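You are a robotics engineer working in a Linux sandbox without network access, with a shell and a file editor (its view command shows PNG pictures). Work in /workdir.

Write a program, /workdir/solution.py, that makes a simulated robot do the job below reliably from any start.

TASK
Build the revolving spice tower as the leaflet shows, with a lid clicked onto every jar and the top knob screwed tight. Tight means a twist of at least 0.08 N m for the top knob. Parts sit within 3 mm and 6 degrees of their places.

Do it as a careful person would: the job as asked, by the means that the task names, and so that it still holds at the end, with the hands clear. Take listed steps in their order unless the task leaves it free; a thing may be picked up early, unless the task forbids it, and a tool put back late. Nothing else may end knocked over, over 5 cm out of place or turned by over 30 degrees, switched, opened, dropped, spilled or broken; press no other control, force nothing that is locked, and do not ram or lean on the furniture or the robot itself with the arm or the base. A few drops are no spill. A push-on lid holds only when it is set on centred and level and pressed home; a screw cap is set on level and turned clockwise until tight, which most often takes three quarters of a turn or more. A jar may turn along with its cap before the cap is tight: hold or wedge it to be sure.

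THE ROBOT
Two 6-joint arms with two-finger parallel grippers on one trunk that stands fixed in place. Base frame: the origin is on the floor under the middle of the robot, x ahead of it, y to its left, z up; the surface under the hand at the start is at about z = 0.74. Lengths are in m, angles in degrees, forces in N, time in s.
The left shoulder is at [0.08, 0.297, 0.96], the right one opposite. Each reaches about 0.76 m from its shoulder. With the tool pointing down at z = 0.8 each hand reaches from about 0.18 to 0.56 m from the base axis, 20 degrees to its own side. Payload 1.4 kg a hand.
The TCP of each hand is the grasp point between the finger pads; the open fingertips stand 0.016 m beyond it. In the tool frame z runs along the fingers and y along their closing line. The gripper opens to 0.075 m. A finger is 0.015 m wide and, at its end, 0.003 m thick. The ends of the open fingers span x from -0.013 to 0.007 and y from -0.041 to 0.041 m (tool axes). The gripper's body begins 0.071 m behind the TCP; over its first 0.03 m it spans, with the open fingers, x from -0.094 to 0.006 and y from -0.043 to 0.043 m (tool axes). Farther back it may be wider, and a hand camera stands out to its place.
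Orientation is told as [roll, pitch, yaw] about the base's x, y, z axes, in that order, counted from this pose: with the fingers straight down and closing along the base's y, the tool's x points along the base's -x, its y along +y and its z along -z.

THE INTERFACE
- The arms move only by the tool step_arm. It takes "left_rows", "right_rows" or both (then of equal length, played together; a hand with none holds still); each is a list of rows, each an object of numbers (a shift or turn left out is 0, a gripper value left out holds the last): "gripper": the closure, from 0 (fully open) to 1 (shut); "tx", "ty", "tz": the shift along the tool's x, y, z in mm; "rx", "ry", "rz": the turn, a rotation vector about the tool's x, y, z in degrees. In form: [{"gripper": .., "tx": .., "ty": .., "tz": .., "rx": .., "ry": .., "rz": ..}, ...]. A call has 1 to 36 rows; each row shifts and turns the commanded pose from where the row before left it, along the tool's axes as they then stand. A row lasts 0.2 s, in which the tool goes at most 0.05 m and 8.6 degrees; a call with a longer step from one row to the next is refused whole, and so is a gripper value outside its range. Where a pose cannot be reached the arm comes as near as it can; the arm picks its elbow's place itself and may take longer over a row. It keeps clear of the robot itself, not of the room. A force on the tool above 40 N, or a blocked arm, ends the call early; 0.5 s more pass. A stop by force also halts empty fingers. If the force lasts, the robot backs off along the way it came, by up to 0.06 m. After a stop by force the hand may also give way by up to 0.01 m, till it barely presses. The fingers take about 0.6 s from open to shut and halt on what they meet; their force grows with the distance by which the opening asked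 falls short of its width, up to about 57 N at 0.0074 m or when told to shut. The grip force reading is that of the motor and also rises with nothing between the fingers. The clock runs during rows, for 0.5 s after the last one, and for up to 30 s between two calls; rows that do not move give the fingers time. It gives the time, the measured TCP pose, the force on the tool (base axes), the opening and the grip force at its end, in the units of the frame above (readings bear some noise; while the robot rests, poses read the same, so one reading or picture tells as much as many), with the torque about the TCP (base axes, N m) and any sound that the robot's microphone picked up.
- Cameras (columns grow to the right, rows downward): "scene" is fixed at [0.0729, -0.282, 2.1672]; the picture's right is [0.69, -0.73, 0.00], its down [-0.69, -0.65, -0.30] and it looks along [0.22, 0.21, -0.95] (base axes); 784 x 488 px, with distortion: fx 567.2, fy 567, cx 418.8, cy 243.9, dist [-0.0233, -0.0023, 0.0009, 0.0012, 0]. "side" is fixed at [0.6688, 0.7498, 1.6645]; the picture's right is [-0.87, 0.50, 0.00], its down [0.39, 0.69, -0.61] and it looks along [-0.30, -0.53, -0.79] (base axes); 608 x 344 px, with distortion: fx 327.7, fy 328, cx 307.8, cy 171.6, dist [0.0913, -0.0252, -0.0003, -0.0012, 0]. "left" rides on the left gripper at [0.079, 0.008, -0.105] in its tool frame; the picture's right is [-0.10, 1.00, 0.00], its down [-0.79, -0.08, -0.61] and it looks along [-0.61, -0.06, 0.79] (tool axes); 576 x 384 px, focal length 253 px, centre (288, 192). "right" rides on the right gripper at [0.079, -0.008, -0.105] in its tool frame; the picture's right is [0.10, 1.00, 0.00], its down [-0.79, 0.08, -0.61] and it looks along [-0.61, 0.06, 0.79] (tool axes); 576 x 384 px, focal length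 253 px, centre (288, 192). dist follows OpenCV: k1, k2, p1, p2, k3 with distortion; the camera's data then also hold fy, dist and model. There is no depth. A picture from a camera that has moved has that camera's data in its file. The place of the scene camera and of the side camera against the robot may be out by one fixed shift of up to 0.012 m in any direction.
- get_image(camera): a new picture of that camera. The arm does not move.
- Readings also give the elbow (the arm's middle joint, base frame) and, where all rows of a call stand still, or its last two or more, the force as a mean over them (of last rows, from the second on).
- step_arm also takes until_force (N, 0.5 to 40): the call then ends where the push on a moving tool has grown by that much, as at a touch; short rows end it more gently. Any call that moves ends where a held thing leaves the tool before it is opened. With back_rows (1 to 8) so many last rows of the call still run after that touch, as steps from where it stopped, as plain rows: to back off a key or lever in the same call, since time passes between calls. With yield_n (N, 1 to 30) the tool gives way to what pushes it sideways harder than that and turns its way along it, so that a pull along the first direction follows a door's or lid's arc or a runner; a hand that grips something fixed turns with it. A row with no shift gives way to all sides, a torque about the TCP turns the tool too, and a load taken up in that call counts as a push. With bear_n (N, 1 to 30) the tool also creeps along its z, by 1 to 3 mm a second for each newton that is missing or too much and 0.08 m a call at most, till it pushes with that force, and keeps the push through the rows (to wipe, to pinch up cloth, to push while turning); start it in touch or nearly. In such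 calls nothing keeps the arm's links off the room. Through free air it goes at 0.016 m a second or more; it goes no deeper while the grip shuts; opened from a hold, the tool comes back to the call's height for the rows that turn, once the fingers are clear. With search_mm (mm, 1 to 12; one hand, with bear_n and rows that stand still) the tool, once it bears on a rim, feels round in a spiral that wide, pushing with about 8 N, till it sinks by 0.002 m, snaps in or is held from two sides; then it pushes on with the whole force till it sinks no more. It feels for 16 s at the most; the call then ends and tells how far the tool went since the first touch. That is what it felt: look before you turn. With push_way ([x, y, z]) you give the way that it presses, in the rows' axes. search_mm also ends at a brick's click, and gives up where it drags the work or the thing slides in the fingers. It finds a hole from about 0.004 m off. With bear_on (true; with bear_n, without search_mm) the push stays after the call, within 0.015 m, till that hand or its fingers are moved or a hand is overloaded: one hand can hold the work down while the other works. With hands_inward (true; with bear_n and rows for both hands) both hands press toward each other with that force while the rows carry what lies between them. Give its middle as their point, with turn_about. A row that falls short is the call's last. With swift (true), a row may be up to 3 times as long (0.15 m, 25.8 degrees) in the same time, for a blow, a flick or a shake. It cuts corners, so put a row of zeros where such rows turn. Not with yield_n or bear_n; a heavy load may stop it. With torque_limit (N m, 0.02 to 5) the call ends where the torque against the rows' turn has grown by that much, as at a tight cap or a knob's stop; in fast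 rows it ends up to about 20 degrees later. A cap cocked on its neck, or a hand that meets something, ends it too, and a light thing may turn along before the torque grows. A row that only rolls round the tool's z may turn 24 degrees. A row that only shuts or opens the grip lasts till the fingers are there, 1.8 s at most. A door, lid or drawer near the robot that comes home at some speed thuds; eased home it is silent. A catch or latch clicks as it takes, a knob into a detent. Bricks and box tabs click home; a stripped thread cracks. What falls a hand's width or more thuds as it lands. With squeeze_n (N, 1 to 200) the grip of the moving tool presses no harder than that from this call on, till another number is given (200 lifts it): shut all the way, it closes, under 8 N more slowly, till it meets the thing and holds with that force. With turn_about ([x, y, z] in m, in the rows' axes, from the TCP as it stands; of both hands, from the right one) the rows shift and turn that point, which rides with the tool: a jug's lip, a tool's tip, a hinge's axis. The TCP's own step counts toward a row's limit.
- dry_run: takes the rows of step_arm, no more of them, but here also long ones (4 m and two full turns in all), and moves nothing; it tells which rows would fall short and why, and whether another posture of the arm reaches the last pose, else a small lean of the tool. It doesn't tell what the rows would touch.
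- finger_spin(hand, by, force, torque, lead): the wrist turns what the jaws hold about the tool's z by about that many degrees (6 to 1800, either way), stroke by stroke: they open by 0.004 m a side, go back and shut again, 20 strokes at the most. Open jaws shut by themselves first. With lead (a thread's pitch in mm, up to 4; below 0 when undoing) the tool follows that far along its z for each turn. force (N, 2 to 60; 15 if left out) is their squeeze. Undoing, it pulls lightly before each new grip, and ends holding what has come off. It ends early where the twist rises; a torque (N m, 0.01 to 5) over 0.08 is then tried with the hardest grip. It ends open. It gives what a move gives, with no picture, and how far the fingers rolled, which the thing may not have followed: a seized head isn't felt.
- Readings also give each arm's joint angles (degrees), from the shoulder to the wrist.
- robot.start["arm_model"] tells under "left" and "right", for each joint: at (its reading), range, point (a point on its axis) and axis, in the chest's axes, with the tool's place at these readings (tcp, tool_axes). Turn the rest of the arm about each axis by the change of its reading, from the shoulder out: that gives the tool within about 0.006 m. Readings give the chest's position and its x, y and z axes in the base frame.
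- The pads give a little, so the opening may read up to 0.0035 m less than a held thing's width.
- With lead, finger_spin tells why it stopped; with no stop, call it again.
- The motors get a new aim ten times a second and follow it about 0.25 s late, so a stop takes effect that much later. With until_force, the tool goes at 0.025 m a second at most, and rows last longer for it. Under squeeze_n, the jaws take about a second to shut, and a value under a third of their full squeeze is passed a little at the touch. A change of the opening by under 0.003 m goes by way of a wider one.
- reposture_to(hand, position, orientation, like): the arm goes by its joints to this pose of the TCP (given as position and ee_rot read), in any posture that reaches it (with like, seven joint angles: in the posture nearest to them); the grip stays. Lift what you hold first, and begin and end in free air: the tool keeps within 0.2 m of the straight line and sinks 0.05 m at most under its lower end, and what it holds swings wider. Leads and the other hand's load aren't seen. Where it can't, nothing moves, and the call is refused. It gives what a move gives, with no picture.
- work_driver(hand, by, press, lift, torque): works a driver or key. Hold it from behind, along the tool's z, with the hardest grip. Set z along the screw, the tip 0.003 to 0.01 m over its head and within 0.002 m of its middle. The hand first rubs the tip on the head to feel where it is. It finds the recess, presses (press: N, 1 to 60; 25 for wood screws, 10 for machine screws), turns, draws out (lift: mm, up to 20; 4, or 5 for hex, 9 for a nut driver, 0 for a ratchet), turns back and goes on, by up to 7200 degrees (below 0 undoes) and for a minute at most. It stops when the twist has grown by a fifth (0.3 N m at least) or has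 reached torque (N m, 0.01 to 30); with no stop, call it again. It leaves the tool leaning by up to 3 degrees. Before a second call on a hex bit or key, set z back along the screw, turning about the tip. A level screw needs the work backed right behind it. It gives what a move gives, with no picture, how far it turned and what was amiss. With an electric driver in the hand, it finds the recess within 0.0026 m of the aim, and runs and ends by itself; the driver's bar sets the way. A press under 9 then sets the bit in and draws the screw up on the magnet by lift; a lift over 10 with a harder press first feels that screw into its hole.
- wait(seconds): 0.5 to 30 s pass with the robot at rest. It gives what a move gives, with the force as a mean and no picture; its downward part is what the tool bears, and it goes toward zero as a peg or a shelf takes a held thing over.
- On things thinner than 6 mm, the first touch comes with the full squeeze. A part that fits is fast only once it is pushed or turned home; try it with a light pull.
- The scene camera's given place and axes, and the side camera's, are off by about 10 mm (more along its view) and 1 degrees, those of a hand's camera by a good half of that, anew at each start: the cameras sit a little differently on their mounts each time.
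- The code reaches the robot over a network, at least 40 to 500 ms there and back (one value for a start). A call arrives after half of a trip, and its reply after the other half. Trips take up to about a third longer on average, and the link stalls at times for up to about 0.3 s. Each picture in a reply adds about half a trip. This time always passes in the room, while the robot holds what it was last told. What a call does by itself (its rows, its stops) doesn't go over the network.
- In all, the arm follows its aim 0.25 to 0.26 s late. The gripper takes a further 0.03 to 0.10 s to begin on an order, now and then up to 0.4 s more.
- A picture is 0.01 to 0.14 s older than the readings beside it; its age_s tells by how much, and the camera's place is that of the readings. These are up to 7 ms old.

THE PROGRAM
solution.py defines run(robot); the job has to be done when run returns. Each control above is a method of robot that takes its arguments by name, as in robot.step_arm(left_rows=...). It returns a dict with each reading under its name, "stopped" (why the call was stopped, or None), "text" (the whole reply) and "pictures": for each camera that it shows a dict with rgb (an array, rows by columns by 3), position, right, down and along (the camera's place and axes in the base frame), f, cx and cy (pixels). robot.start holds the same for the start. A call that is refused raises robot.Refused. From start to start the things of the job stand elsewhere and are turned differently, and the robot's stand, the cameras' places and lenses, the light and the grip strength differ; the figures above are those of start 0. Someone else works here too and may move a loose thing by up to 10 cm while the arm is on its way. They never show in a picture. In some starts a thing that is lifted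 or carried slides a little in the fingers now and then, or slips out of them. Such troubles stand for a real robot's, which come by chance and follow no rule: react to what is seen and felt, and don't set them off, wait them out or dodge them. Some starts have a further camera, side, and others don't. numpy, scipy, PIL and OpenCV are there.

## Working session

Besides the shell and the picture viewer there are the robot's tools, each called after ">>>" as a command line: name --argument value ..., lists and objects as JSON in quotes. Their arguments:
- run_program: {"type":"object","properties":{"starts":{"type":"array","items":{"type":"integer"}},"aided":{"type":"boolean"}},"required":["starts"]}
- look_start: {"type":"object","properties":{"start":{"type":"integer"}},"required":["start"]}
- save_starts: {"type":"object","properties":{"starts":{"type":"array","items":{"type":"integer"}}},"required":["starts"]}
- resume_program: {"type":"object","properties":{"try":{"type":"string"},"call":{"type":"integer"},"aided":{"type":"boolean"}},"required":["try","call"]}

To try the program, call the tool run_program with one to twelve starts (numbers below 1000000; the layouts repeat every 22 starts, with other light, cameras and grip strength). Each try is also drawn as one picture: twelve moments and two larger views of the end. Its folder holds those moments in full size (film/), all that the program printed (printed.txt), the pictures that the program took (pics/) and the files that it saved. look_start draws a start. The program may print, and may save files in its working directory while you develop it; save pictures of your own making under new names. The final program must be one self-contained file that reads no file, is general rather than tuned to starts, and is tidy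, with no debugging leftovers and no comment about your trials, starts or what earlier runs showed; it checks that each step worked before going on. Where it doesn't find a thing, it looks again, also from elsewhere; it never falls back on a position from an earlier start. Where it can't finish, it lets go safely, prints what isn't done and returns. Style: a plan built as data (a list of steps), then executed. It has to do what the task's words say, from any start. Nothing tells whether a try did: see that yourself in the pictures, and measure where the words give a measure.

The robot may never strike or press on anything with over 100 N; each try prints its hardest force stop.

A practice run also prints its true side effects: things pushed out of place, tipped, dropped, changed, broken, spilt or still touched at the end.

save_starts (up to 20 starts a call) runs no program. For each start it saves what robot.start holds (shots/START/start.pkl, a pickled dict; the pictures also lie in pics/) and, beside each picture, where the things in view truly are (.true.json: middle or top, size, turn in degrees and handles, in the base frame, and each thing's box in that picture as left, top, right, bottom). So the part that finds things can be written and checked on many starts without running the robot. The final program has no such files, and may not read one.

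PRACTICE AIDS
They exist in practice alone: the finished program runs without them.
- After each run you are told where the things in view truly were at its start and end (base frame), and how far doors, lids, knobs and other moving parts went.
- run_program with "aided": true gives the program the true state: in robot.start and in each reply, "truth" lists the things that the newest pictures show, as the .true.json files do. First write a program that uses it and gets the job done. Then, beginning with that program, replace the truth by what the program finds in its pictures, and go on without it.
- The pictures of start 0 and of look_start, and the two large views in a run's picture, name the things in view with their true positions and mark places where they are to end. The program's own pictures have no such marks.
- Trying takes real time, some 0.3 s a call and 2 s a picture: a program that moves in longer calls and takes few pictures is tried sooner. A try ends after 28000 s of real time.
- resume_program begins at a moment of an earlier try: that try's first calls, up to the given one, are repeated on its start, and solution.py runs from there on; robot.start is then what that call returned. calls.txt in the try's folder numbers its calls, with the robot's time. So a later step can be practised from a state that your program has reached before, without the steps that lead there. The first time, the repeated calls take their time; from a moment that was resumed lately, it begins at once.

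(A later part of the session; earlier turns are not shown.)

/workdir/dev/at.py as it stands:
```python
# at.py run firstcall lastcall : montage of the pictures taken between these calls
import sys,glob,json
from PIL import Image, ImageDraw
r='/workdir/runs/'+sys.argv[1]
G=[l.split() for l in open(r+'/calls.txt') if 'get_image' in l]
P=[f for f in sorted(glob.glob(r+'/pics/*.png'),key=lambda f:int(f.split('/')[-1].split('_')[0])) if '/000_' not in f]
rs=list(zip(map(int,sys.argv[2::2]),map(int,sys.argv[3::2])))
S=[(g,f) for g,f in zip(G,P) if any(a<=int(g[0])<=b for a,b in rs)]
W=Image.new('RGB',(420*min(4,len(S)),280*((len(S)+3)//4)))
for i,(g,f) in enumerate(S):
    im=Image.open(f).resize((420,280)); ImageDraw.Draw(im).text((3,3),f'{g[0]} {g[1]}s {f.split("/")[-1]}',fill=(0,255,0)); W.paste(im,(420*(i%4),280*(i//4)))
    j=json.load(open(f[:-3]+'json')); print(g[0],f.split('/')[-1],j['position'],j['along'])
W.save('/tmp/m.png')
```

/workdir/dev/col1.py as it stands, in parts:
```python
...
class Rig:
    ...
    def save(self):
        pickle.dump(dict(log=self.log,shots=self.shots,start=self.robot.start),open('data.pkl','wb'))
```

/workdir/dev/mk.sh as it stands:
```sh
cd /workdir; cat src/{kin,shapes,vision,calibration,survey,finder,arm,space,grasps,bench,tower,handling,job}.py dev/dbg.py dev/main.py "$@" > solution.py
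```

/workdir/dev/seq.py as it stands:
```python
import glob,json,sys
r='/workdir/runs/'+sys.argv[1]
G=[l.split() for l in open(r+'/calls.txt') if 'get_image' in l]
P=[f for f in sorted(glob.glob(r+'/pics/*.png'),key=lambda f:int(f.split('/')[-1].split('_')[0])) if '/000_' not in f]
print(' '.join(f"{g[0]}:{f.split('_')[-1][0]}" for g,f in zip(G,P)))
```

```bash
cd /workdir; python3 - <<'E'
from PIL import Image
fs=['023_start123','022_start102','026_start154','031_start209','024_start144','029_start184' if 0 else '030_start185']
W=Image.new('RGB',(520*3,330*2))
for i,f in enumerate(fs): W.paste(Image.open(f'/tmp/ph_{f}.png').resize((520,330)),(520*(i%3),330*(i//3)))
W.save('/tmp/m.png')
E
for d in runs/035* runs/037* runs/038*; do echo $d $(python3 dev/seq.py $(basename $d) | tr ' ' '\n' | awk -F: '{a[NR]=$1; c[NR]=$2} END{for(i=19;i<=NR;i++) if(c[i]=="s" && a[i]-a[i-1]<=4 && a[i-1]-a[i-2]==2 && a[i-2]-a[i-3]==2) printf "%s(%d) ", a[i], a[i-3]-a[i-4]}'); done
```

```text
runs/035_start226
runs/035_start227
runs/035_start228
runs/035_start229 301(11)
runs/035_start230
runs/035_start231
runs/035_start232
runs/035_start233 303(11) 508(3)
runs/035_start234 259(3) 381(3) 399(11) 417(11) 578(3)
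runs/035_start235 277(6) 572(3)
runs/035_start236
runs/035_start237
runs/037_start238 200(5) 489(5)
runs/037_start239
runs/037_start240 261(12)
runs/037_start241
runs/037_start242 325(4) 414(3)
runs/037_start243
runs/037_start244
runs/037_start245
runs/037_start246 387(6) 570(12)
runs/037_start247 156(3) 381(7) 561(3) 796(3) 819(5) 829(3) 868(2) 907(2) 946(2) 985(2) 1024(2) 1063(2) 1102(2)
runs/038_start247 75(3)
runs/038_start248 406(3) 462(3)
runs/038_start249
runs/038_start250 85(6)
runs/038_start251 209(3) 309(11) 484(3)
runs/038_start252 54(3)
runs/038_start253
runs/038_start254
runs/038_start255 212(3) 313(11) 440(3) 557(2) 596(2) 635(2) 674(2) 713(2) 752(2) 791(2) 830(2)
runs/038_start256 370(3) 388(11) 410(15) 428(11)
runs/038_start257 439(3) 553(3)
runs/038_start269
```

View /tmp/m.png

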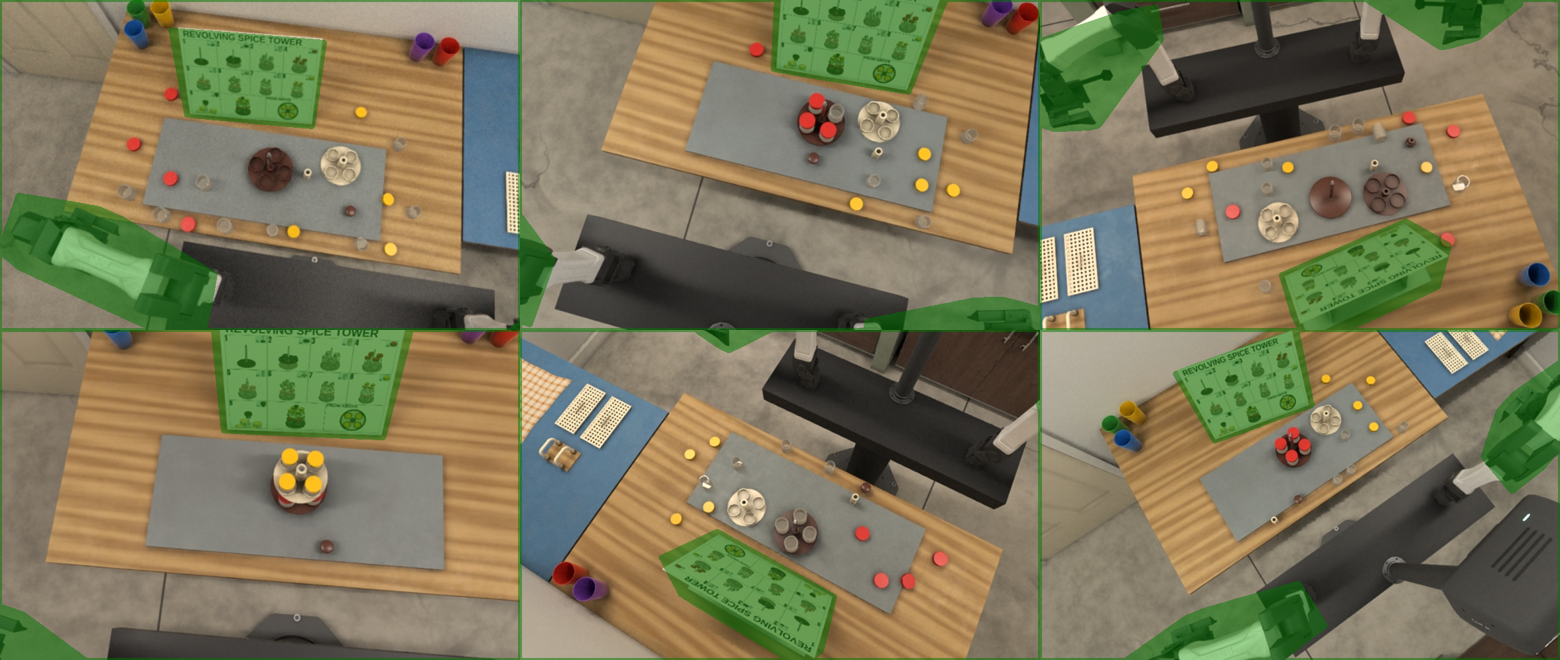

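```bash
cd /workdir; bash dev/mk.sh; (timeout 300 python3 dev/fake.py 031_start173 p01 | tail -3); python3 dev/tidy.py; diff solution.py old/solution_tidy038.py; python3 -m pyflakes solution.py 2>&1 | head; cp solution.py old/solution_tidy039.py; cp -r src old/src039
```

```text
1591 review 0.8
1591 END
 real 43.20777153968811
unused in in_sight view
long lines []
2638 lines
833c833
< FAINT, PLAIN, DISTINCT, CERTAIN = 0.36, 0.45, 0.55, 0.72
---
> FAINT, PLAIN, CERTAIN = 0.36, 0.45, 0.72
1815,1816c1815,1819
<     def look_about(self):
<         """The hands' views of where lost parts last were, or else of the whole bench, and one from overhead."""
---
>     def search(self, *doubted):
>         """Looks for the missing parts, and for more of the doubted shapes: where they last were, or else all over.
> 
>         Gives the views that it took.
>         """
1828,1830d1830
<         for arm in self.arms.values():
<             balls = self.space().body(arm, arm.q, laden_balls(arm))
<             views[-1].cover(np.vstack([balls[:, :3] + (balls[:, 3:] + 0.01) * way for way in level_shifts(1, 1)]))
1833,1837d1832
<         return views
< 
<     def search(self, views=(), doubted=()):
<         """Looks for the missing parts, and for more of the doubted shapes, in these views or else in new ones."""
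<         views = views or self.look_about()
1842c1837,1839
<         self.parts += find_parts(self.site, views, [*self.missing(), *doubted], self.parts)
---
>         found = find_parts(self.site, views, [*self.missing(), *doubted], self.parts)
>         self.parts += found
>         return views
2044,2049c2041,2043
<         views = bench.look_about()
<         score = max(match(part, [other], bench.parts, shifts).max() * (other.camera in SIDE) for other in views)
<         if score > DISTINCT:
<             return
<         bench.search(views, [part.shape])
<         if bench.lack(part.shape) < 0 or not (felt or score > PLAIN):
---
>         views = [other for other in bench.search(part.shape) if other.camera in SIDE]
>         shown = any(match(part, [other], bench.parts, shifts).max() > PLAIN for other in views)
>         if bench.lack(part.shape) < 0 or not (felt or shown):
2326c2320
<             tower.confirmed = tower.see(self.bench.look_down(), enough=DISTINCT)
---
>             tower.confirmed = tower.see(self.bench.look_down(), enough=0.55)
python3.13: No module named pyflakes
```

>>> run_program --starts '[255,258,259,260,261,262,263,264,265,266,267,268]'

```text
start 255: the program ran to its end; ended at 1717 s after 782 calls; force stops 0; side effects: none; picture: runs/039_start255/film.png
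truly, at the start (base frame, m): spice tower foot middle [0.428, 0.229, 0.838], turned -111.0 degrees; large carousel middle [0.478, 0.425, 0.764], turned -90.0 degrees; large spice jar middle [0.231, 0.341, 0.767], turned 161.0 degrees; large spice jar middle [0.351, 0.431, 0.776], turned 3.0 degrees; large spice jar middle [0.286, 0.671, 0.767], turned -110.0 degrees; large spice jar middle [0.234, 0.543, 0.767], turned -75.0 degrees; small carousel middle [0.48, 0.005, 0.78], turned -88.0 degrees; small spice jar middle [0.24, 0.193, 0.763], turned 13.0 degrees; small spice jar middle [0.577, -0.178, 0.763], turned 57.0 degrees; small spice jar middle [0.241, -0.083, 0.767], turned 32.0 degrees; small spice jar middle [0.362, -0.235, 0.763], turned 137.0 degrees; spacer tube middle [0.427, 0.11, 0.776], turned -48.0 degrees; large spice jar lid middle [0.353, 0.546, 0.755], turned -135.0 degrees; large spice jar lid middle [0.221, 0.459, 0.746], turned -123.0 degrees; large spice jar lid middle [0.451, 0.7, 0.746], turned 40.0 degrees; large spice jar lid middle [0.648, 0.618, 0.746], turned -4.0 degrees
truly, at the end (base frame, m): spice tower foot middle [0.428, 0.23, 0.838], turned -111.0 degrees; large carousel middle [0.428, 0.229, 0.782], turned -135.0 degrees; large spice jar middle [0.427, 0.184, 0.798], turned 161.0 degrees; large spice jar middle [0.429, 0.276, 0.798], turned -112.0 degrees; large spice jar middle [0.382, 0.23, 0.798], turned -171.0 degrees; large spice jar middle [0.474, 0.229, 0.798], turned 83.0 degrees; small carousel middle [0.428, 0.229, 0.883], turned -139.0 degrees; small spice jar middle [0.432, 0.271, 0.879], turned -20.0 degrees; small spice jar middle [0.387, 0.232, 0.879], turned 28.0 degrees; small spice jar middle [0.425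, 0.187, 0.879], turned -91.0 degrees; small spice jar middle [0.471, 0.226, 0.879], turned 11.0 degrees; spacer tube middle [0.428, 0.23, 0.824], turned -48.0 degrees; large spice jar lid middle [0.427, 0.184, 0.825], turned -82.0 degrees; large spice jar lid middle [0.382, 0.23, 0.825], turned 140.0 degrees; large spice jar lid middle [0.474, 0.229, 0.825], turned 173.0 degrees; large spice jar lid middle [0.429, 0.276, 0.825], turned -101.0 degrees
The spice tower is built.

start 258: the program ran to its end; ended at 1507 s after 736 calls; force stops 0; side effects: none; picture: runs/039_start258/film.png
truly, at the start (base frame, m): spice tower foot middle [0.54, 0.09, 0.838], turned -90.0 degrees; large carousel middle [0.563, 0.306, 0.764], turned -2.0 degrees; large spice jar middle [0.34, 0.171, 0.772], turned 150.0 degrees; large spice jar middle [0.325, 0.366, 0.767], turned 97.0 degrees; large spice jar middle [0.407, 0.279, 0.776], turned 83.0 degrees; large spice jar middle [0.403, 0.391, 0.776], turned 23.0 degrees; small carousel middle [0.589, -0.136, 0.78], turned 104.0 degrees; small spice jar middle [0.466, -0.031, 0.772], turned 157.0 degrees; small spice jar middle [0.335, 0.051, 0.763], turned 88.0 degrees; small spice jar middle [0.331, -0.204, 0.763], turned -82.0 degrees; small spice jar middle [0.31, -0.015, 0.763], turned -79.0 degrees; spacer tube middle [0.406, -0.173, 0.776], turned -71.0 degrees; large spice jar lid middle [0.494, 0.541, 0.746], turned -120.0 degrees; large spice jar lid middle [0.675, 0.437, 0.752], turned 152.0 degrees; large spice jar lid middle [0.409, 0.555, 0.746], turned -124.0 degrees; large spice jar lid middle [0.624, 0.534, 0.746], turned -119.0 degrees
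truly, at the end (base frame, m): spice tower foot middle [0.539, 0.091, 0.838], turned -90.0 degrees; large carousel middle [0.539, 0.091, 0.782], turned -59.0 degrees; large spice jar middle [0.527, 0.047, 0.798], turned -90.0 degrees; large spice jar middle [0.583, 0.079, 0.798], turned -142.0 degrees; large spice jar middle [0.551, 0.136, 0.798], turned -15.0 degrees; large spice jar middle [0.494, 0.103, 0.798], turned -9.0 degrees; small carousel middle [0.539, 0.091, 0.883], turned -168.0 degrees; small spice jar middle [0.562, 0.127, 0.879], turned 74.0 degrees; small spice jar middle [0.504, 0.114, 0.879], turned 104.0 degrees; small spice jar middle [0.575, 0.069, 0.879], turned 129.0 degrees; small spice jar middle [0.516, 0.056, 0.879], turned 30.0 degrees; spacer tube middle [0.539, 0.091, 0.824], turned -62.0 degrees; large spice jar lid middle [0.527, 0.047, 0.825], turned -75.0 degrees; large spice jar lid middle [0.494, 0.103, 0.825], turned 132.0 degrees; large spice jar lid middle [0.583, 0.079, 0.825], turned 3.0 degrees; large spice jar lid middle [0.551, 0.136, 0.825], turned 113.0 degrees
The spice tower is built.

start 259: the program ran to its end; ended at 1772 s after 783 calls; force stops 0; side effects: none; picture: runs/039_start259/film.png
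truly, at the start (base frame, m): spice tower foot middle [0.563, -0.069, 0.838], turned -93.0 degrees; large carousel middle [0.578, 0.125, 0.764], turned -90.0 degrees; large spice jar middle [0.379, 0.065, 0.776], turned -124.0 degrees; large spice jar middle [0.339, -0.096, 0.772], turned -78.0 degrees; large spice jar middle [0.331, 0.261, 0.767], turned 54.0 degrees; large spice jar middle [0.43, 0.401, 0.767], turned 172.0 degrees; small carousel middle [0.578, -0.245, 0.78], turned -90.0 degrees; small spice jar middle [0.445, 0.098, 0.772], turned 176.0 degrees; small spice jar middle [0.405, -0.439, 0.772], turned -26.0 degrees; small spice jar middle [0.369, -0.353, 0.772], turned -124.0 degrees; small spice jar middle [0.406, -0.51, 0.763], turned 101.0 degrees; spacer tube middle [0.319, 0.202, 0.767], turned -69.0 degrees; large spice jar lid middle [0.365, 0.382, 0.746], turned 174.0 degrees; large spice jar lid middle [0.61, 0.246, 0.755], turned -3.0 degrees; large spice jar lid middle [0.746, 0.299, 0.746], turned -83.0 degrees; large spice jar lid middle [0.628, 0.322, 0.755], turned 116.0 degrees
truly, at the end (base frame, m): spice tower foot middle [0.561, -0.068, 0.838], turned -94.0 degrees; large carousel middle [0.561, -0.068, 0.782], turned -159.0 degrees; large spice jar middle [0.519, -0.049, 0.798], turned 167.0 degrees; large spice jar middle [0.602, -0.086, 0.798], turned 41.0 degrees; large spice jar middle [0.579, -0.026, 0.798], turned -123.0 degrees; small carousel middle [0.561, -0.068, 0.883], turned -30.0 degrees; small spice jar middle [0.52, -0.078, 0.879], turned -145.0 degrees; small spice jar middle [0.571, -0.108, 0.879], turned 90.0 degrees; small spice jar middle [0.55, -0.027, 0.879], turned 166.0 degrees; small spice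 jar middle [0.601, -0.056, 0.879], turned -31.0 degrees; spacer tube middle [0.561, -0.068, 0.824], turned -104.0 degrees; large spice jar lid middle [0.602, -0.086, 0.825], turned -51.0 degrees; large spice jar lid middle [0.542, -0.11, 0.825], turned 70.0 degrees; large spice jar lid middle [0.519, -0.049, 0.825], turned 30.0 degrees; small spice jar lid middle [0.55, -0.027, 0.901], turned 103.0 degrees; small spice jar lid middle [0.571, -0.108, 0.901], turned 81.0 degrees
The spice tower is built.

start 260: the program ran to its end; ended at 1546 s after 753 calls; force stops 0; side effects: none; picture: runs/039_start260/film.png
truly, at the start (base frame, m): spice tower foot middle [0.49, -0.06, 0.838], turned -90.0 degrees; large carousel middle [0.528, 0.125, 0.764], turned -90.0 degrees; large spice jar middle [0.289, -0.046, 0.772], turned -94.0 degrees; large spice jar middle [0.345, 0.299, 0.776], turned -52.0 degrees; large spice jar middle [0.261, 0.212, 0.761], turned 84.0 degrees; large spice jar middle [0.472, 0.391, 0.767], turned 52.0 degrees; small carousel middle [0.528, -0.245, 0.78], turned -90.0 degrees; small spice jar middle [0.321, -0.112, 0.772], turned -46.0 degrees; small spice jar middle [0.26, 0.038, 0.758], turned 86.0 degrees; small spice jar middle [0.488, -0.498, 0.763], turned -68.0 degrees; small spice jar middle [0.337, -0.342, 0.772], turned 47.0 degrees; spacer tube middle [0.374, -0.128, 0.776], turned 40.0 degrees; large spice jar lid middle [0.465, 0.277, 0.755], turned 29.0 degrees; large spice jar lid middle [0.592, 0.375, 0.746], turned 106.0 degrees; large spice jar lid middle [0.717, 0.219, 0.746], turned -56.0 degrees; large spice jar lid middle [0.578, 0.282, 0.755], turned -90.0 degrees
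truly, at the end (base frame, m): spice tower foot middle [0.49, -0.06, 0.838], turned -90.0 degrees; large carousel middle [0.489, -0.06, 0.782], turned -163.0 degrees; large spice jar middle [0.53, -0.082, 0.798], turned 125.0 degrees; large spice jar middle [0.449, -0.039, 0.798], turned -147.0 degrees; large spice jar middle [0.468, -0.1, 0.798], turned -4.0 degrees; large spice jar middle [0.512, -0.019, 0.798], turned -69.0 degrees; small carousel middle [0.49, -0.06, 0.883], turned -23.0 degrees; small spice jar middle [0.474, -0.021, 0.879], turned -158.0 degrees; small spice jar middle [0.529, -0.044, 0.879], turned 129.0 degrees; small spice jar middle [0.451, -0.076, 0.879], turned -22.0 degrees; small spice jar middle [0.506, -0.099, 0.879], turned 154.0 degrees; spacer tube middle [0.49, -0.061, 0.824], turned 92.0 degrees; large spice jar lid middle [0.512, -0.019, 0.825], turned -88.0 degrees; large spice jar lid middle [0.468, -0.1, 0.825], turned 160.0 degrees; large spice jar lid middle [0.449, -0.039, 0.825], turned -62.0 degrees; large spice jar lid middle [0.53, -0.082, 0.825], turned 62.0 degrees
The spice tower is built.

start 261: the program ran to its end; ended at 1881 s after 751 calls; force stops 0; side effects: none; picture: runs/039_start261/film.png
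truly, at the start (base frame, m): spice tower foot middle [0.54, -0.06, 0.838], turned -90.0 degrees; large carousel middle [0.578, 0.125, 0.764], turned -90.0 degrees; large spice jar middle [0.429, 0.07, 0.776], turned 171.0 degrees; large spice jar middle [0.423, 0.154, 0.776], turned 121.0 degrees; large spice jar middle [0.41, -0.018, 0.776], turned 73.0 degrees; large spice jar middle [0.327, 0.109, 0.767], turned -162.0 degrees; small carousel middle [0.546, -0.267, 0.78], turned 78.0 degrees; small spice jar middle [0.369, -0.402, 0.772], turned -162.0 degrees; small spice jar middle [0.551, -0.475, 0.763], turned 140.0 degrees; small spice jar middle [0.437, -0.486, 0.763], turned 56.0 degrees; small spice jar middle [0.31, -0.184, 0.758], turned -94.0 degrees; spacer tube middle [0.343, 0.039, 0.767], turned -8.0 degrees; large spice jar lid middle [0.639, 0.388, 0.746], turned -4.0 degrees; large spice jar lid middle [0.431, 0.288, 0.755], turned -104.0 degrees; large spice jar lid middle [0.757, 0.193, 0.746], turned -140.0 degrees; large spice jar lid middle [0.381, 0.366, 0.746], turned 50.0 degrees
truly, at the end (base frame, m): spice tower foot middle [0.538, -0.06, 0.838], turned -91.0 degrees; large carousel middle [0.538, -0.061, 0.782], turned -158.0 degrees; large spice jar middle [0.495, -0.043, 0.798], turned 103.0 degrees; large spice jar middle [0.556, -0.018, 0.798], turned 31.0 degrees; large spice jar middle [0.52, -0.102, 0.798], turned 92.0 degrees; large spice jar middle [0.58, -0.078, 0.798], turned -73.0 degrees; small carousel middle [0.538, -0.06, 0.883], turned 73.0 degrees; small spice jar middle [0.576, -0.041, 0.879], turned 63.0 degrees; small spice jar middle [0.519, -0.024, 0.879], turned 105.0 degrees; small spice jar middle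 [0.501, -0.08, 0.879], turned 103.0 degrees; small spice jar middle [0.558, -0.098, 0.879], turned -78.0 degrees; spacer tube middle [0.538, -0.06, 0.824], turned -62.0 degrees; large spice jar lid middle [0.52, -0.102, 0.825], turned 52.0 degrees; large spice jar lid middle [0.58, -0.078, 0.825], turned 54.0 degrees; large spice jar lid middle [0.495, -0.043, 0.825], turned -155.0 degrees; large spice jar lid middle [0.556, -0.018, 0.825], turned -77.0 degrees
The spice tower is built.

start 262: the program ran to its end; ended at 1487 s after 750 calls; force stops 0; side effects: none; picture: runs/039_start262/film.png
truly, at the start (base frame, m): spice tower foot middle [0.507, -0.032, 0.838], turned 179.0 degrees; large carousel middle [0.579, 0.146, 0.764], turned -10.0 degrees; large spice jar middle [0.339, 0.032, 0.772], turned -129.0 degrees; large spice jar middle [0.419, 0.195, 0.776], turned 128.0 degrees; large spice jar middle [0.469, 0.416, 0.767], turned 89.0 degrees; large spice jar middle [0.373, 0.305, 0.776], turned 167.0 degrees; small carousel middle [0.578, -0.245, 0.78], turned -90.0 degrees; small spice jar middle [0.378, -0.174, 0.772], turned -60.0 degrees; small spice jar middle [0.527, -0.488, 0.763], turned -51.0 degrees; small spice jar middle [0.503, -0.37, 0.772], turned -7.0 degrees; small spice jar middle [0.325, -0.248, 0.763], turned 27.0 degrees; spacer tube middle [0.325, 0.273, 0.75], turned -90.0 degrees; large spice jar lid middle [0.602, 0.393, 0.746], turned -152.0 degrees; large spice jar lid middle [0.344, 0.129, 0.752], turned 89.0 degrees; large spice jar lid middle [0.756, 0.331, 0.746], turned 78.0 degrees; large spice jar lid middle [0.544, 0.288, 0.755], turned 156.0 degrees
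truly, at the end (base frame, m): spice tower foot middle [0.505, -0.035, 0.838], turned -180.0 degrees; large carousel middle [0.505, -0.035, 0.782], turned -70.0 degrees; large spice jar middle [0.485, -0.076, 0.798], turned -18.0 degrees; large spice jar middle [0.464, -0.015, 0.798], turned 50.0 degrees; large spice jar middle [0.524, 0.007, 0.798], turned -39.0 degrees; large spice jar middle [0.546, -0.055, 0.798], turned -36.0 degrees; small carousel middle [0.505, -0.035, 0.883], turned -98.0 degrees; small spice jar middle [0.471, -0.06, 0.879], turned -57.0 degrees; small spice jar middle [0.479, -0.001, 0.879], turned -86.0 degrees; small spice jar middle [0.538, -0.01, 0.879], turned -141.0 degrees; small spice jar middle [0.529, -0.069, 0.879], turned 115.0 degrees; spacer tube middle [0.505, -0.035, 0.824], turned -131.0 degrees; large spice jar lid middle [0.524, 0.007, 0.825], turned 4.0 degrees; large spice jar lid middle [0.464, -0.015, 0.825], turned 58.0 degrees; large spice jar lid middle [0.546, -0.055, 0.825], turned -51.0 degrees; small spice jar lid middle [0.529, -0.069, 0.901], turned -35.0 degrees
The spice tower is built.

start 263: the program ran to its end; ended at 986 s after 446 calls; force stops 0; side effects: none; picture: runs/039_start263/film.png
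truly, at the start (base frame, m): spice tower foot middle [0.54, -0.06, 0.838], turned -90.0 degrees; large carousel middle [0.578, 0.125, 0.764], turned -90.0 degrees; large spice jar middle [0.335, 0.157, 0.771], turned -149.0 degrees; large spice jar middle [0.337, 0.031, 0.767], turned -117.0 degrees; large spice jar middle [0.434, 0.115, 0.776], turned 66.0 degrees; large spice jar middle [0.488, 0.249, 0.776], turned 2.0 degrees; small carousel middle [0.578, -0.245, 0.78], turned -90.0 degrees; small spice jar middle [0.319, -0.16, 0.763], turned -99.0 degrees; small spice jar middle [0.409, -0.501, 0.763], turned -91.0 degrees; small spice jar middle [0.655, -0.512, 0.763], turned 156.0 degrees; small spice jar middle [0.438, -0.315, 0.772], turned -40.0 degrees; spacer tube middle [0.37, -0.173, 0.776], turned 106.0 degrees; large spice jar lid middle [0.72, 0.197, 0.746], turned 159.0 degrees; large spice jar lid middle [0.471, 0.327, 0.754], turned -150.0 degrees; large spice jar lid middle [0.45, 0.428, 0.746], turned 71.0 degrees; large spice jar lid middle [0.595, 0.27, 0.755], turned 129.0 degrees
truly, at the end (base frame, m): spice tower foot middle [0.54, -0.06, 0.838], turned -90.0 degrees; large carousel middle [0.54, -0.06, 0.782], turned 111.0 degrees; large spice jar middle [0.522, -0.102, 0.798], turned -48.0 degrees; large spice jar middle [0.559, -0.018, 0.798], turned 78.0 degrees; large spice jar middle [0.498, -0.042, 0.798], turned -9.0 degrees; large spice jar middle [0.582, -0.078, 0.798], turned 164.0 degrees; small carousel middle [0.54, -0.06, 0.883], turned 77.0 degrees; small spice jar middle [0.563, -0.096, 0.879], turned 80.0 degrees; small spice jar middle [0.576, -0.038, 0.879], turned 143.0 degrees; small spice jar middle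 [0.655, -0.512, 0.763], turned 156.0 degrees; small spice jar middle [0.518, -0.024, 0.879], turned -100.0 degrees; spacer tube middle [0.54, -0.06, 0.825], turned 86.0 degrees; large spice jar lid middle [0.559, -0.018, 0.825], turned 60.0 degrees; large spice jar lid middle [0.498, -0.042, 0.825], turned 127.0 degrees; large spice jar lid middle [0.522, -0.102, 0.825], turned 120.0 degrees; large spice jar lid middle [0.582, -0.078, 0.825], turned -74.0 degrees
Stopped: there is no free way for the right arm.
Not done: stand the small jars in it; click the yellow lids on; screw the top knob tight.

start 264: the program ran to its end; ended at 1601 s after 736 calls; force stops 0; side effects: none; picture: runs/039_start264/film.png
truly, at the start (base frame, m): spice tower foot middle [0.49, 0.09, 0.838], turned -90.0 degrees; large carousel middle [0.521, 0.269, 0.764], turned -2.0 degrees; large spice jar middle [0.281, 0.16, 0.767], turned -78.0 degrees; large spice jar middle [0.367, 0.369, 0.776], turned -16.0 degrees; large spice jar middle [0.276, 0.244, 0.767], turned -97.0 degrees; large spice jar middle [0.555, 0.519, 0.767], turned 14.0 degrees; small carousel middle [0.528, -0.095, 0.78], turned -90.0 degrees; small spice jar middle [0.5, -0.197, 0.772], turned 18.0 degrees; small spice jar middle [0.418, -0.106, 0.772], turned 117.0 degrees; small spice jar middle [0.334, -0.088, 0.772], turned 115.0 degrees; small spice jar middle [0.712, -0.176, 0.763], turned 163.0 degrees; spacer tube middle [0.279, 0.082, 0.75], turned 89.0 degrees; large spice jar lid middle [0.366, 0.567, 0.746], turned -6.0 degrees; large spice jar lid middle [0.714, 0.42, 0.746], turned 68.0 degrees; large spice jar lid middle [0.28, 0.431, 0.746], turned -116.0 degrees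; large spice jar lid middle [0.482, 0.387, 0.755], turned 102.0 degrees
truly, at the end (base frame, m): spice tower foot middle [0.49, 0.09, 0.838], turned -90.0 degrees; large carousel middle [0.489, 0.09, 0.782], turned -151.0 degrees; large spice jar middle [0.503, 0.135, 0.798], turned 108.0 degrees; large spice jar middle [0.476, 0.046, 0.798], turned 46.0 degrees; large spice jar middle [0.445, 0.103, 0.798], turned 177.0 degrees; large spice jar middle [0.533, 0.077, 0.798], turned 156.0 degrees; small carousel middle [0.489, 0.091, 0.883], turned -81.0 degrees; small spice jar middle [0.523, 0.067, 0.879], turned 145.0 degrees; small spice jar middle [0.465, 0.057, 0.879], turned 139.0 degrees; small spice jar middle [0.455, 0.115, 0.879], turned 132.0 degrees; small spice jar middle [0.514, 0.125, 0.879], turned 25.0 degrees; spacer tube middle [0.49, 0.09, 0.824], turned 15.0 degrees; large spice jar lid middle [0.533, 0.077, 0.825], turned 113.0 degrees; large spice jar lid middle [0.503, 0.135, 0.825], turned -48.0 degrees; large spice jar lid middle [0.445, 0.103, 0.825], turned -110.0 degrees; large spice jar lid middle [0.476, 0.046, 0.825], turned 163.0 degrees
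The spice tower is built.

start 265: the program ran to its end; ended at 1727 s after 759 calls; force stops 1, the hardest at 40 N; side effects: none; picture: runs/039_start265/film.png
truly, at the start (base frame, m): spice tower foot middle [0.49, 0.09, 0.838], turned -90.0 degrees; large carousel middle [0.523, 0.302, 0.764], turned 84.0 degrees; large spice jar middle [0.258, 0.217, 0.761], turned 96.0 degrees; large spice jar middle [0.327, 0.073, 0.776], turned 114.0 degrees; large spice jar middle [0.283, 0.491, 0.767], turned 131.0 degrees; large spice jar middle [0.287, 0.367, 0.767], turned -94.0 degrees; small carousel middle [0.528, -0.095, 0.78], turned -90.0 degrees; small spice jar middle [0.521, -0.199, 0.772], turned 57.0 degrees; small spice jar middle [0.309, -0.333, 0.763], turned 14.0 degrees; small spice jar middle [0.259, -0.145, 0.758], turned 88.0 degrees; small spice jar middle [0.292, -0.022, 0.763], turned -62.0 degrees; spacer tube middle [0.278, -0.21, 0.767], turned -85.0 degrees; large spice jar lid middle [0.458, 0.538, 0.746], turned 98.0 degrees; large spice jar lid middle [0.627, 0.465, 0.751], turned 59.0 degrees; large spice jar lid middle [0.71, 0.363, 0.746], turned 159.0 degrees; large spice jar lid middle [0.361, 0.526, 0.746], turned -67.0 degrees
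truly, at the end (base frame, m): spice tower foot middle [0.49, 0.09, 0.838], turned -90.0 degrees; large carousel middle [0.489, 0.09, 0.782], turned 30.0 degrees; large spice jar middle [0.477, 0.046, 0.798], turned 38.0 degrees; large spice jar middle [0.445, 0.102, 0.798], turned 144.0 degrees; large spice jar middle [0.502, 0.135, 0.798], turned -33.0 degrees; large spice jar middle [0.534, 0.078, 0.798], turned 4.0 degrees; small carousel middle [0.49, 0.09, 0.883], turned -155.0 degrees; small spice jar middle [0.451, 0.104, 0.879], turned 25.0 degrees; small spice jar middle [0.476, 0.05, 0.879], turned 138.0 degrees; small spice jar middle [0.53, 0.075, 0.879], turned 82.0 degrees; small spice jar middle [0.505, 0.129, 0.879], turned -123.0 degrees; spacer tube middle [0.49, 0.09, 0.824], turned -121.0 degrees; large spice jar lid middle [0.534, 0.078, 0.825], turned -126.0 degrees; large spice jar lid middle [0.502, 0.135, 0.825], turned -62.0 degrees; large spice jar lid middle [0.445, 0.102, 0.825], turned 175.0 degrees; large spice jar lid middle [0.477, 0.046, 0.825], turned -30.0 degrees
The spice tower is built.

start 266: the program ran to its end; ended at 1920 s after 826 calls; force stops 0; side effects: none; picture: runs/039_start266/film.png
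truly, at the start (base frame, m): spice tower foot middle [0.569, 0.034, 0.838], turned -109.0 degrees; large carousel middle [0.578, 0.225, 0.764], turned -90.0 degrees; large spice jar middle [0.333, 0.079, 0.767], turned 122.0 degrees; large spice jar middle [0.424, 0.156, 0.776], turned 93.0 degrees; large spice jar middle [0.642, 0.47, 0.767], turned 83.0 degrees; large spice jar middle [0.794, 0.344, 0.767], turned 65.0 degrees; small carousel middle [0.556, -0.149, 0.78], turned 10.0 degrees; small spice jar middle [0.341, -0.386, 0.763], turned -82.0 degrees; small spice jar middle [0.549, -0.431, 0.763], turned -148.0 degrees; small spice jar middle [0.431, -0.424, 0.763], turned -92.0 degrees; small spice jar middle [0.734, -0.317, 0.763], turned -10.0 degrees; spacer tube middle [0.318, -0.118, 0.767], turned 178.0 degrees; large spice jar lid middle [0.413, 0.437, 0.752], turned 90.0 degrees; large spice jar lid middle [0.421, 0.226, 0.755], turned -176.0 degrees; large spice jar lid middle [0.331, 0.418, 0.746], turned 155.0 degrees; large spice jar lid middle [0.438, 0.348, 0.755], turned 18.0 degrees
truly, at the end (base frame, m): spice tower foot middle [0.567, 0.033, 0.838], turned -110.0 degrees; large carousel middle [0.567, 0.033, 0.782], turned -78.0 degrees; large spice jar middle [0.542, -0.006, 0.798], turned -146.0 degrees; large spice jar middle [0.528, 0.058, 0.798], turned 82.0 degrees; large spice jar middle [0.605, 0.009, 0.798], turned -141.0 degrees; large spice jar middle [0.591, 0.072, 0.798], turned -56.0 degrees; small carousel middle [0.567, 0.033, 0.883], turned -15.0 degrees; small spice jar middle [0.603, 0.054, 0.879], turned 166.0 degrees; small spice jar middle [0.546, 0.069, 0.879], turned -178.0 degrees; small spice jar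 middle [0.531, 0.012, 0.879], turned -58.0 degrees; small spice jar middle [0.588, -0.004, 0.879], turned 106.0 degrees; spacer tube middle [0.567, 0.033, 0.824], turned -109.0 degrees; large spice jar lid middle [0.542, -0.006, 0.825], turned 94.0 degrees; large spice jar lid middle [0.605, 0.009, 0.825], turned -15.0 degrees; large spice jar lid middle [0.528, 0.058, 0.825], turned 84.0 degrees; large spice jar lid middle [0.591, 0.072, 0.825], turned -110.0 degrees
The spice tower is built.

start 267: the program ran to its end; ended at 926 s after 398 calls; force stops 0; side effects: sp small tier is still touched; picture: runs/039_start267/film.png
truly, at the start (base frame, m): spice tower foot middle [0.44, 0.04, 0.838], turned -90.0 degrees; large carousel middle [0.478, 0.225, 0.764], turned -90.0 degrees; large spice jar middle [0.214, 0.055, 0.767], turned 84.0 degrees; large spice jar middle [0.226, 0.2, 0.767], turned 85.0 degrees; large spice jar middle [0.238, 0.288, 0.772], turned -128.0 degrees; large spice jar middle [0.342, 0.214, 0.776], turned -26.0 degrees; small carousel middle [0.478, -0.145, 0.78], turned -90.0 degrees; small spice jar middle [0.23, -0.081, 0.763], turned 168.0 degrees; small spice jar middle [0.317, 0.079, 0.772], turned 82.0 degrees; small spice jar middle [0.311, -0.403, 0.763], turned 0.0 degrees; small spice jar middle [0.503, -0.266, 0.772], turned -83.0 degrees; spacer tube middle [0.232, -0.14, 0.767], turned -151.0 degrees; large spice jar lid middle [0.639, 0.319, 0.746], turned -28.0 degrees; large spice jar lid middle [0.225, 0.377, 0.746], turned 43.0 degrees; large spice jar lid middle [0.456, 0.502, 0.746], turned -61.0 degrees; large spice jar lid middle [0.495, 0.368, 0.755], turned -145.0 degrees
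truly, at the end (base frame, m): spice tower foot middle [0.44, 0.04, 0.838], turned -90.0 degrees; large carousel middle [0.441, 0.04, 0.782], turned 4.0 degrees; large spice jar middle [0.406, 0.07, 0.798], turned -91.0 degrees; large spice jar middle [0.41, 0.005, 0.798], turned 53.0 degrees; large spice jar middle [0.471, 0.075, 0.798], turned -16.0 degrees; large spice jar middle [0.476, 0.01, 0.798], turned 43.0 degrees; small carousel middle [0.44, 0.04, 0.883], turned -67.0 degrees; small spice jar middle [0.23, -0.081, 0.763], turned 168.0 degrees; small spice jar middle [0.317, 0.079, 0.772], turned 82.0 degrees; small spice jar middle [0.311, -0.403, 0.763], turned 0.0 degrees; small spice jar middle [0.425, 0.001, 0.879], turned -26.0 degrees; spacer tube middle [0.441, 0.04, 0.824], turned -50.0 degrees; large spice jar lid middle [0.471, 0.075, 0.825], turned -156.0 degrees; large spice jar lid middle [0.41, 0.005, 0.825], turned 17.0 degrees; large spice jar lid middle [0.406, 0.07, 0.825], turned -132.0 degrees; large spice jar lid middle [0.476, 0.01, 0.825], turned -14.0 degrees
Stopped: there is no free way for the left arm.
Not done: stand the small jars in it; click the yellow lids on; screw the top knob tight.

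start 268: the program ran to its end; ended at 1727 s after 815 calls; force stops 0; side effects: none; picture: runs/039_start268/film.png
truly, at the start (base frame, m): spice tower foot middle [0.56, -0.026, 0.838], turned 158.0 degrees; large carousel middle [0.578, 0.175, 0.764], turned -90.0 degrees; large spice jar middle [0.335, 0.022, 0.767], turned 37.0 degrees; large spice jar middle [0.323, 0.114, 0.767], turned 1.0 degrees; large spice jar middle [0.317, 0.23, 0.767], turned 40.0 degrees; large spice jar middle [0.419, 0.428, 0.767], turned -158.0 degrees; small carousel middle [0.578, -0.195, 0.78], turned -90.0 degrees; small spice jar middle [0.339, -0.156, 0.767], turned 109.0 degrees; small spice jar middle [0.328, -0.227, 0.763], turned 31.0 degrees; small spice jar middle [0.405, -0.488, 0.763], turned 38.0 degrees; small spice jar middle [0.546, -0.472, 0.763], turned -106.0 degrees; spacer tube middle [0.471, -0.21, 0.776], turned -1.0 degrees; large spice jar lid middle [0.435, 0.122, 0.755], turned 0.0 degrees; large spice jar lid middle [0.57, 0.424, 0.746], turned 2.0 degrees; large spice jar lid middle [0.432, 0.229, 0.755], turned -100.0 degrees; large spice jar lid middle [0.401, 0.31, 0.755], turned 157.0 degrees
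truly, at the end (base frame, m): spice tower foot middle [0.557, -0.028, 0.838], turned 156.0 degrees; large carousel middle [0.557, -0.028, 0.782], turned 180.0 degrees; large spice jar middle [0.524, -0.061, 0.798], turned 28.0 degrees; large spice jar middle [0.524, 0.005, 0.798], turned -100.0 degrees; large spice jar middle [0.589, -0.061, 0.798], turned 107.0 degrees; large spice jar middle [0.59, 0.004, 0.798], turned 46.0 degrees; small carousel middle [0.557, -0.028, 0.883], turned -21.0 degrees; small spice jar middle [0.539, 0.01, 0.879], turned 6.0 degrees; small spice jar middle [0.518, -0.046, 0.879], turned 113.0 degrees; small spice jar middle [0.573, -0.067, 0.879], turned 167.0 degrees; small spice jar middle [0.595, -0.011, 0.879], turned 101.0 degrees; spacer tube middle [0.557, -0.029, 0.824], turned -14.0 degrees; large spice jar lid middle [0.524, -0.061, 0.825], turned 68.0 degrees; large spice jar lid middle [0.59, 0.004, 0.825], turned -147.0 degrees; large spice jar lid middle [0.524, 0.005, 0.825], turned -137.0 degrees; large spice jar lid middle [0.589, -0.061, 0.825], turned -67.0 degrees
The spice tower is built.
```

```bash
cd /workdir; for s in 263 267; do python3 dev/seq.py 039_start$s | tr ' ' '\n' | tail -14 | tr '\n' ' '; echo; tail -22 runs/039_start$s/calls.txt | tr '\n' ';'; echo; ls runs/039_start$s/film | tail -2; done; python3 dev/at.py 039_start263 425 446; cp /tmp/m.png /tmp/m1.png;  python3 dev/at.py 039_start267 370 398; python3 - <<'E'
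from PIL import Image
import glob
a,b=Image.open('/tmp/m1.png'),Image.open('/tmp/m.png')
fs=[Image.open(f'/workdir/runs/039_start{s}/film.png') for s in (263,267)]
print([f.size for f in fs])
W=Image.new('RGB',(1680,a.height+b.height)); W.paste(a,(0,0)); W.paste(b,(0,a.height)); W.save('/tmp/m.png')
E
cat src/grasps.py
```

```text
374:l 376:l 385:l 388:l 395:l 400:r 407:r 410:r 414:r 416:r 425:r 428:r 435:r 438:r 
425 939.9 s get_image;426 945.2 s step_arm;427 946.4 s step_arm;428 946.8 s get_image;429 948.8 s step_arm;430 951.9 s step_arm;431 956.9 s step_arm;432 958.1 s step_arm;433 960.4 s step_arm;434 961.8 s step_arm;435 962.1 s get_image;436 969.4 s step_arm;437 970.6 s step_arm;438 971.0 s get_image;439 974.0 s step_arm;440 975.6 s step_arm;441 977.7 s step_arm;442 979.4 s step_arm;443 981.2 s step_arm;444 982.8 s step_arm;445 984.8 s step_arm;446 986.0 s step_arm;
10_860s.png
11_986s.png
327:l 328:s 330:l 342:l 348:r 352:r 353:s 355:r 366:r 370:r 374:r 376:r 385:r 390:l 
377 879.2 s step_arm;378 881.3 s step_arm;379 883.0 s step_arm;380 885.5 s step_arm;381 888.0 s step_arm;382 889.0 s step_arm;383 890.1 s step_arm;384 892.0 s step_arm;385 892.1 s get_image;386 904.9 s step_arm;387 905.7 s reposture_to;388 911.7 s step_arm;389 912.8 s step_arm;390 912.9 s get_image;391 915.5 s step_arm;392 916.8 s step_arm;393 918.7 s step_arm;394 920.0 s step_arm;395 921.8 s step_arm;396 923.1 s step_arm;397 924.8 s step_arm;398 925.9 s step_arm;
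10_873s.png
11_926s.png
425 472_right.png [0.4035, -0.1609, 0.9948] [0.7032, 0.5659, -0.4305]
428 475_right.png [0.5092, -0.2599, 0.9617] [0.1223, 0.9388, -0.3223]
435 483_right.png [0.3433, -0.0067, 0.971] [0.9022, -0.1775, -0.3933]
438 486_right.png [0.5274, -0.4791, 0.8435] [0.9608, -0.2763, -0.0231]
370 413_right.png [0.4075, -0.2917, 0.9104] [0.763, 0.2027, -0.6138]
374 418_right.png [0.4065, -0.2943, 0.9133] [0.7644, 0.1997, -0.613]
376 420_right.png [0.3863, -0.1165, 0.9858] [0.3075, 0.855, -0.4176]
385 429_right.png [0.39, -0.1077, 1.0101] [0.2612, 0.7631, -0.5911]
390 434_left.png [0.231, 0.1614, 0.8983] [0.6066, -0.6532, -0.4532]
[(1280, 1000), (1280, 1000)]

# ---------------------------------------------------------------- choosing grasps

FINGER_END = MM * np.array([(6, 0, 16), (-5, 0, 16), (-9, 0, 12)])
FINGERTIPS = np.vstack([FINGER_END + (0, side, 0) for side in (-0.003, 0.003)])
HAND_CORNERS = MM * np.vstack([(89, 0, -121, 11), grid([-94, 6], [-43, 43], [-64], [0])])
SPIN_ANGLES = np.radians(np.arange(-180, 180, 7.5))
SPINS = np.array([pose(rot_z(angle)) for angle in SPIN_ANGLES])

# Where the pads may go on each part: how far off its axis, the height of the fingers' lowest point (below zero:
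# counted from the top, with the part upside down) and the width, all in mm, and what speaks against it.
GRIPS = {
    LARGE_CAROUSEL: [(46, 5.5, 51.4, 0), (0, 17, 24, 1)],
    SMALL_CAROUSEL: [(0, 34, 24, 0), (0, 45, 24, 0.5)],
    LARGE_JAR: [(0, 22, 44, 0), (0, 33, 44, 0.5), (0, 39, 44, 2), (0, 47.5, 40, 3), (0, -22, 44, 0)],
    SMALL_JAR: [(0, 18, 36, 0), (0, 26, 36, 0.5), (0, 31, 36, 2), (0, 38.5, 32, 3), (0, -16, 36, 0)],
    LARGE_LID: [(0, 2.2, 46, 0), (4, 2.2, 46, 3), (0, -2.2, 46, 0)],
    SMALL_LID: [(0, 2.2, 38, 0), (4, 2.2, 38, 3), (0, -2.2, 38, 0)],
    SPACER: [(0, 20, 22, 0), (0, 30, 22, 0), (0, 36, 22, 0.3), (0, 42, 22, 1.5), (2, 20, 22, 2)],
    KNOB: [(0, 11, 32, 0), (0, 16, 32, 1), (0, -2.2, 32, 0)],
}


# A way to hold a part: T is the tool's pose in the part's frame.
Grasp = collections.namedtuple("Grasp", "T width cost", defaults=[0.0, 0.0])


def headed(T):
    """A tool pose in a part's frame, spun about the part's axis till the fingers head along x."""
    return pose(level_axes(T).T) @ T


@functools.cache
def grasps(shape):
    found, part = [], Part(shape, np.eye(4))
    for (off, lowest, width, cost), lean in itertools.product(GRIPS[shape], np.radians(np.arange(-88, 89, 4))):
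        R = tool_pose((0, 0, 0), 0, lean)[:3, :3]
        T = pose(R, (-off * MM - (R @ PAD)[0], 0, abs(lowest) * MM - (FINGER_END @ R[2]).min()))
        if lowest < 0:
            T = shape.flip @ T
        balls = moved_balls(T, hand_balls("left", (width + 10) * MM))
        if (distance_to(part, balls[:, :3]) - balls[:, 3]).min() > 0.001:
            found.append(Grasp(headed(T), width * MM, cost + abs(lean) / 2))
    return found


def touches(points=FINGERTIPS):
    """The ways to set the lowest of these points of the tool on a spot, as grasps of nothing."""
    angles = np.radians(grid([*range(0, 60, 5), *range(60, 73, 2)], range(-90, 91, 15)))
    turns = [rot_y(math.pi - lean) @ rot_z(roll) for lean, roll in angles]
    return [Grasp(pose(R, -R @ points[points @ R[2] < (points @ R[2]).min() + 0.0003].mean(0))) for R in turns]


def hooks(shape, points):
    """The ways to lay the tool across the rim of a part's top so that its end dips behind, where x points."""
    dips = [(heading, shape.radius * rot_z(heading / 2)[:, 0] + rot_z(heading) @ (0.008, 0, -0.003))
            for heading in np.radians(np.arange(-75, 76, 15))]
    return [Grasp(pose(rot_z(heading), dip) @ tip.T, cost=heading ** 2)
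            for tip in touches(points) if tip.T[0, 2] > 0.6 for heading, dip in dips]


def strain(arm, poses):
    """How awkward tool poses are: a swung or rolled wrist, a straight elbow, joints near their ends, mishaps."""
    values = arm.calibration.values
    q = joint_angles(arm.hand, inverse(arm.calibration.seat(*values)) @ poses)
    left = np.minimum(spare(q), spare(q - values[:6]))
    cost = ((q[..., 4] - math.pi / 2) ** 2 + 0.3 * q[..., 5] ** 2 + ramp(q[..., 2], 1.3, 0.4) ** 2
            + 2 * (ramp(left, 0.35, 0) ** 2).sum(-1))
    for T in arm.mishaps:
        cost = cost + 2 * np.exp(-(((poses - T)[..., :3, :] / (0.3, 0.3, 0.3, 0.04)) ** 2).sum((-1, -2)))
    lowest = poses[..., 2, 3] + (poses[..., 2, :3] @ HAND_CORNERS[:, :3].T - HAND_CORNERS[:, 3]).min(-1)
    return np.where((left.min(-1) > JOINT_MARGIN) & (lowest > TABLE_Z), cost, np.inf)


class Reach:
    """How an arm gets to a part's place: the tool's poses, from T there to the one above, and the opening."""

    def __init__(self, stop, grasp, spin, gap):
        self.arm, self.grasp, self.gap = stop.arm, grasp, gap
        self.place = stop.place @ spin
        self.poses = stop.tool_poses(spin, grasp.T)
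        self.T, self.above = self.poses[0], self.poses[-1]


class Stop:
    """A pose in which a part is taken up or put down, and how easily an arm gets there.

    costs has a row for each grasp and a column for each spin of it about the part's axis. way lists the
    part's poses from there on out, each as a shift and a change in the part's own frame.
    """

    def __init__(self, arm, space, place, options, way, extra=0.0):
        self.arm, self.space, self.place, self.grasps, self.way, self.gaps = arm, space, place, options, way, {}
        poses = self.tool_poses(SPINS, np.array([grasp.T for grasp in options])[:, None])
        askew, gripping = np.abs(poses[0, ..., 2, 1]), options[0].width > 0
        self.raking = arm.held and not gripping
        self.costs = strain(arm, poses).max(0) + 12 * askew ** 2 + extra
        self.costs[(askew > 0.5) & gripping] = np.inf

    def tool_poses(self, spin, grasp):
        return np.array([shifted(self.place, shift) @ spin @ change @ grasp for shift, change in self.way])

    def room(self, poses, gap):
        balls, room = laden_balls(self.arm) if self.raking else hand_balls(self.arm.hand, gap), 0.012
        for start, end in zip(poses, poses[1:]):
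            twist = difference(end, start)
            for share in np.linspace(0, 1, 2 + int(np.linalg.norm(twist[:3]) / 0.025)):
                q = self.arm.calibration.joints(nudged(start, share * twist))
                if q is None or self.space.headroom(body := self.space.body(self.arm, q, balls)) < 0.0005:
                    return 0
                room = min(self.space.room(body, room), 0.0012 + room_from_chest(self.arm.hand, q, balls) / 3)
                if room < 0.0018:
                    return 0
        return room

    def confirm(self, row):
        """Checks a grasp's easiest spins for room till one stays the easiest; tells if nothing changed."""
        before, grasp, costs = len(self.gaps), self.grasps[row], self.costs[row]
        while np.isfinite(costs.min()) and (row, column := costs.argmin()) not in self.gaps:
            poses, choices = self.tool_poses(SPINS[column], grasp.T), [(np.inf, 0)]
            for play, cost in ((0.01, 0.4), (0.018, 0)):
                gap = min(grasp.width + play, FULL_GAP)
                if not (room := self.room(poses, gap)):
                    break
                choices.append((cost + 2 * ramp(room, 0.012, 0) ** 2, gap))
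            cost, self.gaps[row, column] = min(choices)
            costs[column] += cost
        return len(self.gaps) == before

    def reach(self, row=0):
        self.confirm(row)
        column = self.costs[row].argmin()
        if np.isinf(self.costs[row, column]):
            return None
        return Reach(self, self.grasps[row], SPINS[column], self.gaps[row, column])


def straight_up(shape):
    return [(0, np.eye(4)), (UP * (0.03 + shape.height / 2), np.eye(4))]


def easiest(stops):
    """The reach that costs least at any of these stops, or None."""
    while stops:
        stop = min(stops, key=lambda stop: stop.costs.min())
        if stop.confirm(row := stop.costs.min(1).argmin()):
            return stop.reach(row)
    return None


def cheapest_carries(stops):
    """The cost and the (take, put) reaches that bring a part from the first place to the last, or None.

    stops has a row for each place and a column for each arm; the part may rest at the places between.
    """
    options = stops[0][0].grasps
    fees = np.tile([1.2 + grasp.cost / 2 for grasp in options], len(stops[0]))
    while True:
        links = np.array([np.concatenate([stop.costs.min(1) for stop in row]) for row in stops]) + fees
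        graph = np.zeros((sum(links.shape),) * 2)
        graph[:len(stops), len(stops):] = np.where(np.isinf(links), 0, links)
        costs, onward = dijkstra(graph, directed=False, indices=len(stops) - 1, return_predecessors=True)
        if np.isinf(costs[0]):
            return None
        visits, place = [], 0
        while (hold := onward[place]) >= 0:
            arm, row = divmod(hold - len(stops), len(options))
            visits += [(stops[place][arm], row), (stops[place := onward[hold]][arm], row)]
        if all([stop.confirm(row) for stop, row in visits]):
            reaches = [stop.reach(row) for stop, row in visits]
            return costs[0], list(zip(reaches[::2], reaches[1::2]))


def viewpoint(arm, space, target, turn=0.0, height=0.23):
    """Joint angles from which the hand's camera looks down at a place as steeply as it can, or None."""
    balls = hand_balls(arm.hand, FULL_GAP)
    for lean in np.radians(np.arange(-5, 61, 5)):
        for share in (1, 0.5, 0):
            T = tool_pose((0, 0, target[2] + height), bearing(arm.hand, target) + share * turn, lean)
            camera = T @ arm.calibration.mount
            ray = camera[:3, :3] @ (0, -0.4, 1)
            T = shifted(T, target - camera[:3, 3] - ray * (target[2] - camera[2, 3]) / ray[2])
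            q = arm.calibration.joints(T, 2 * JOINT_MARGIN)
            if q is not None and q[2] > math.radians(42) and space.clearance(arm, q, balls) > 0.025:
                return q
    return None
```

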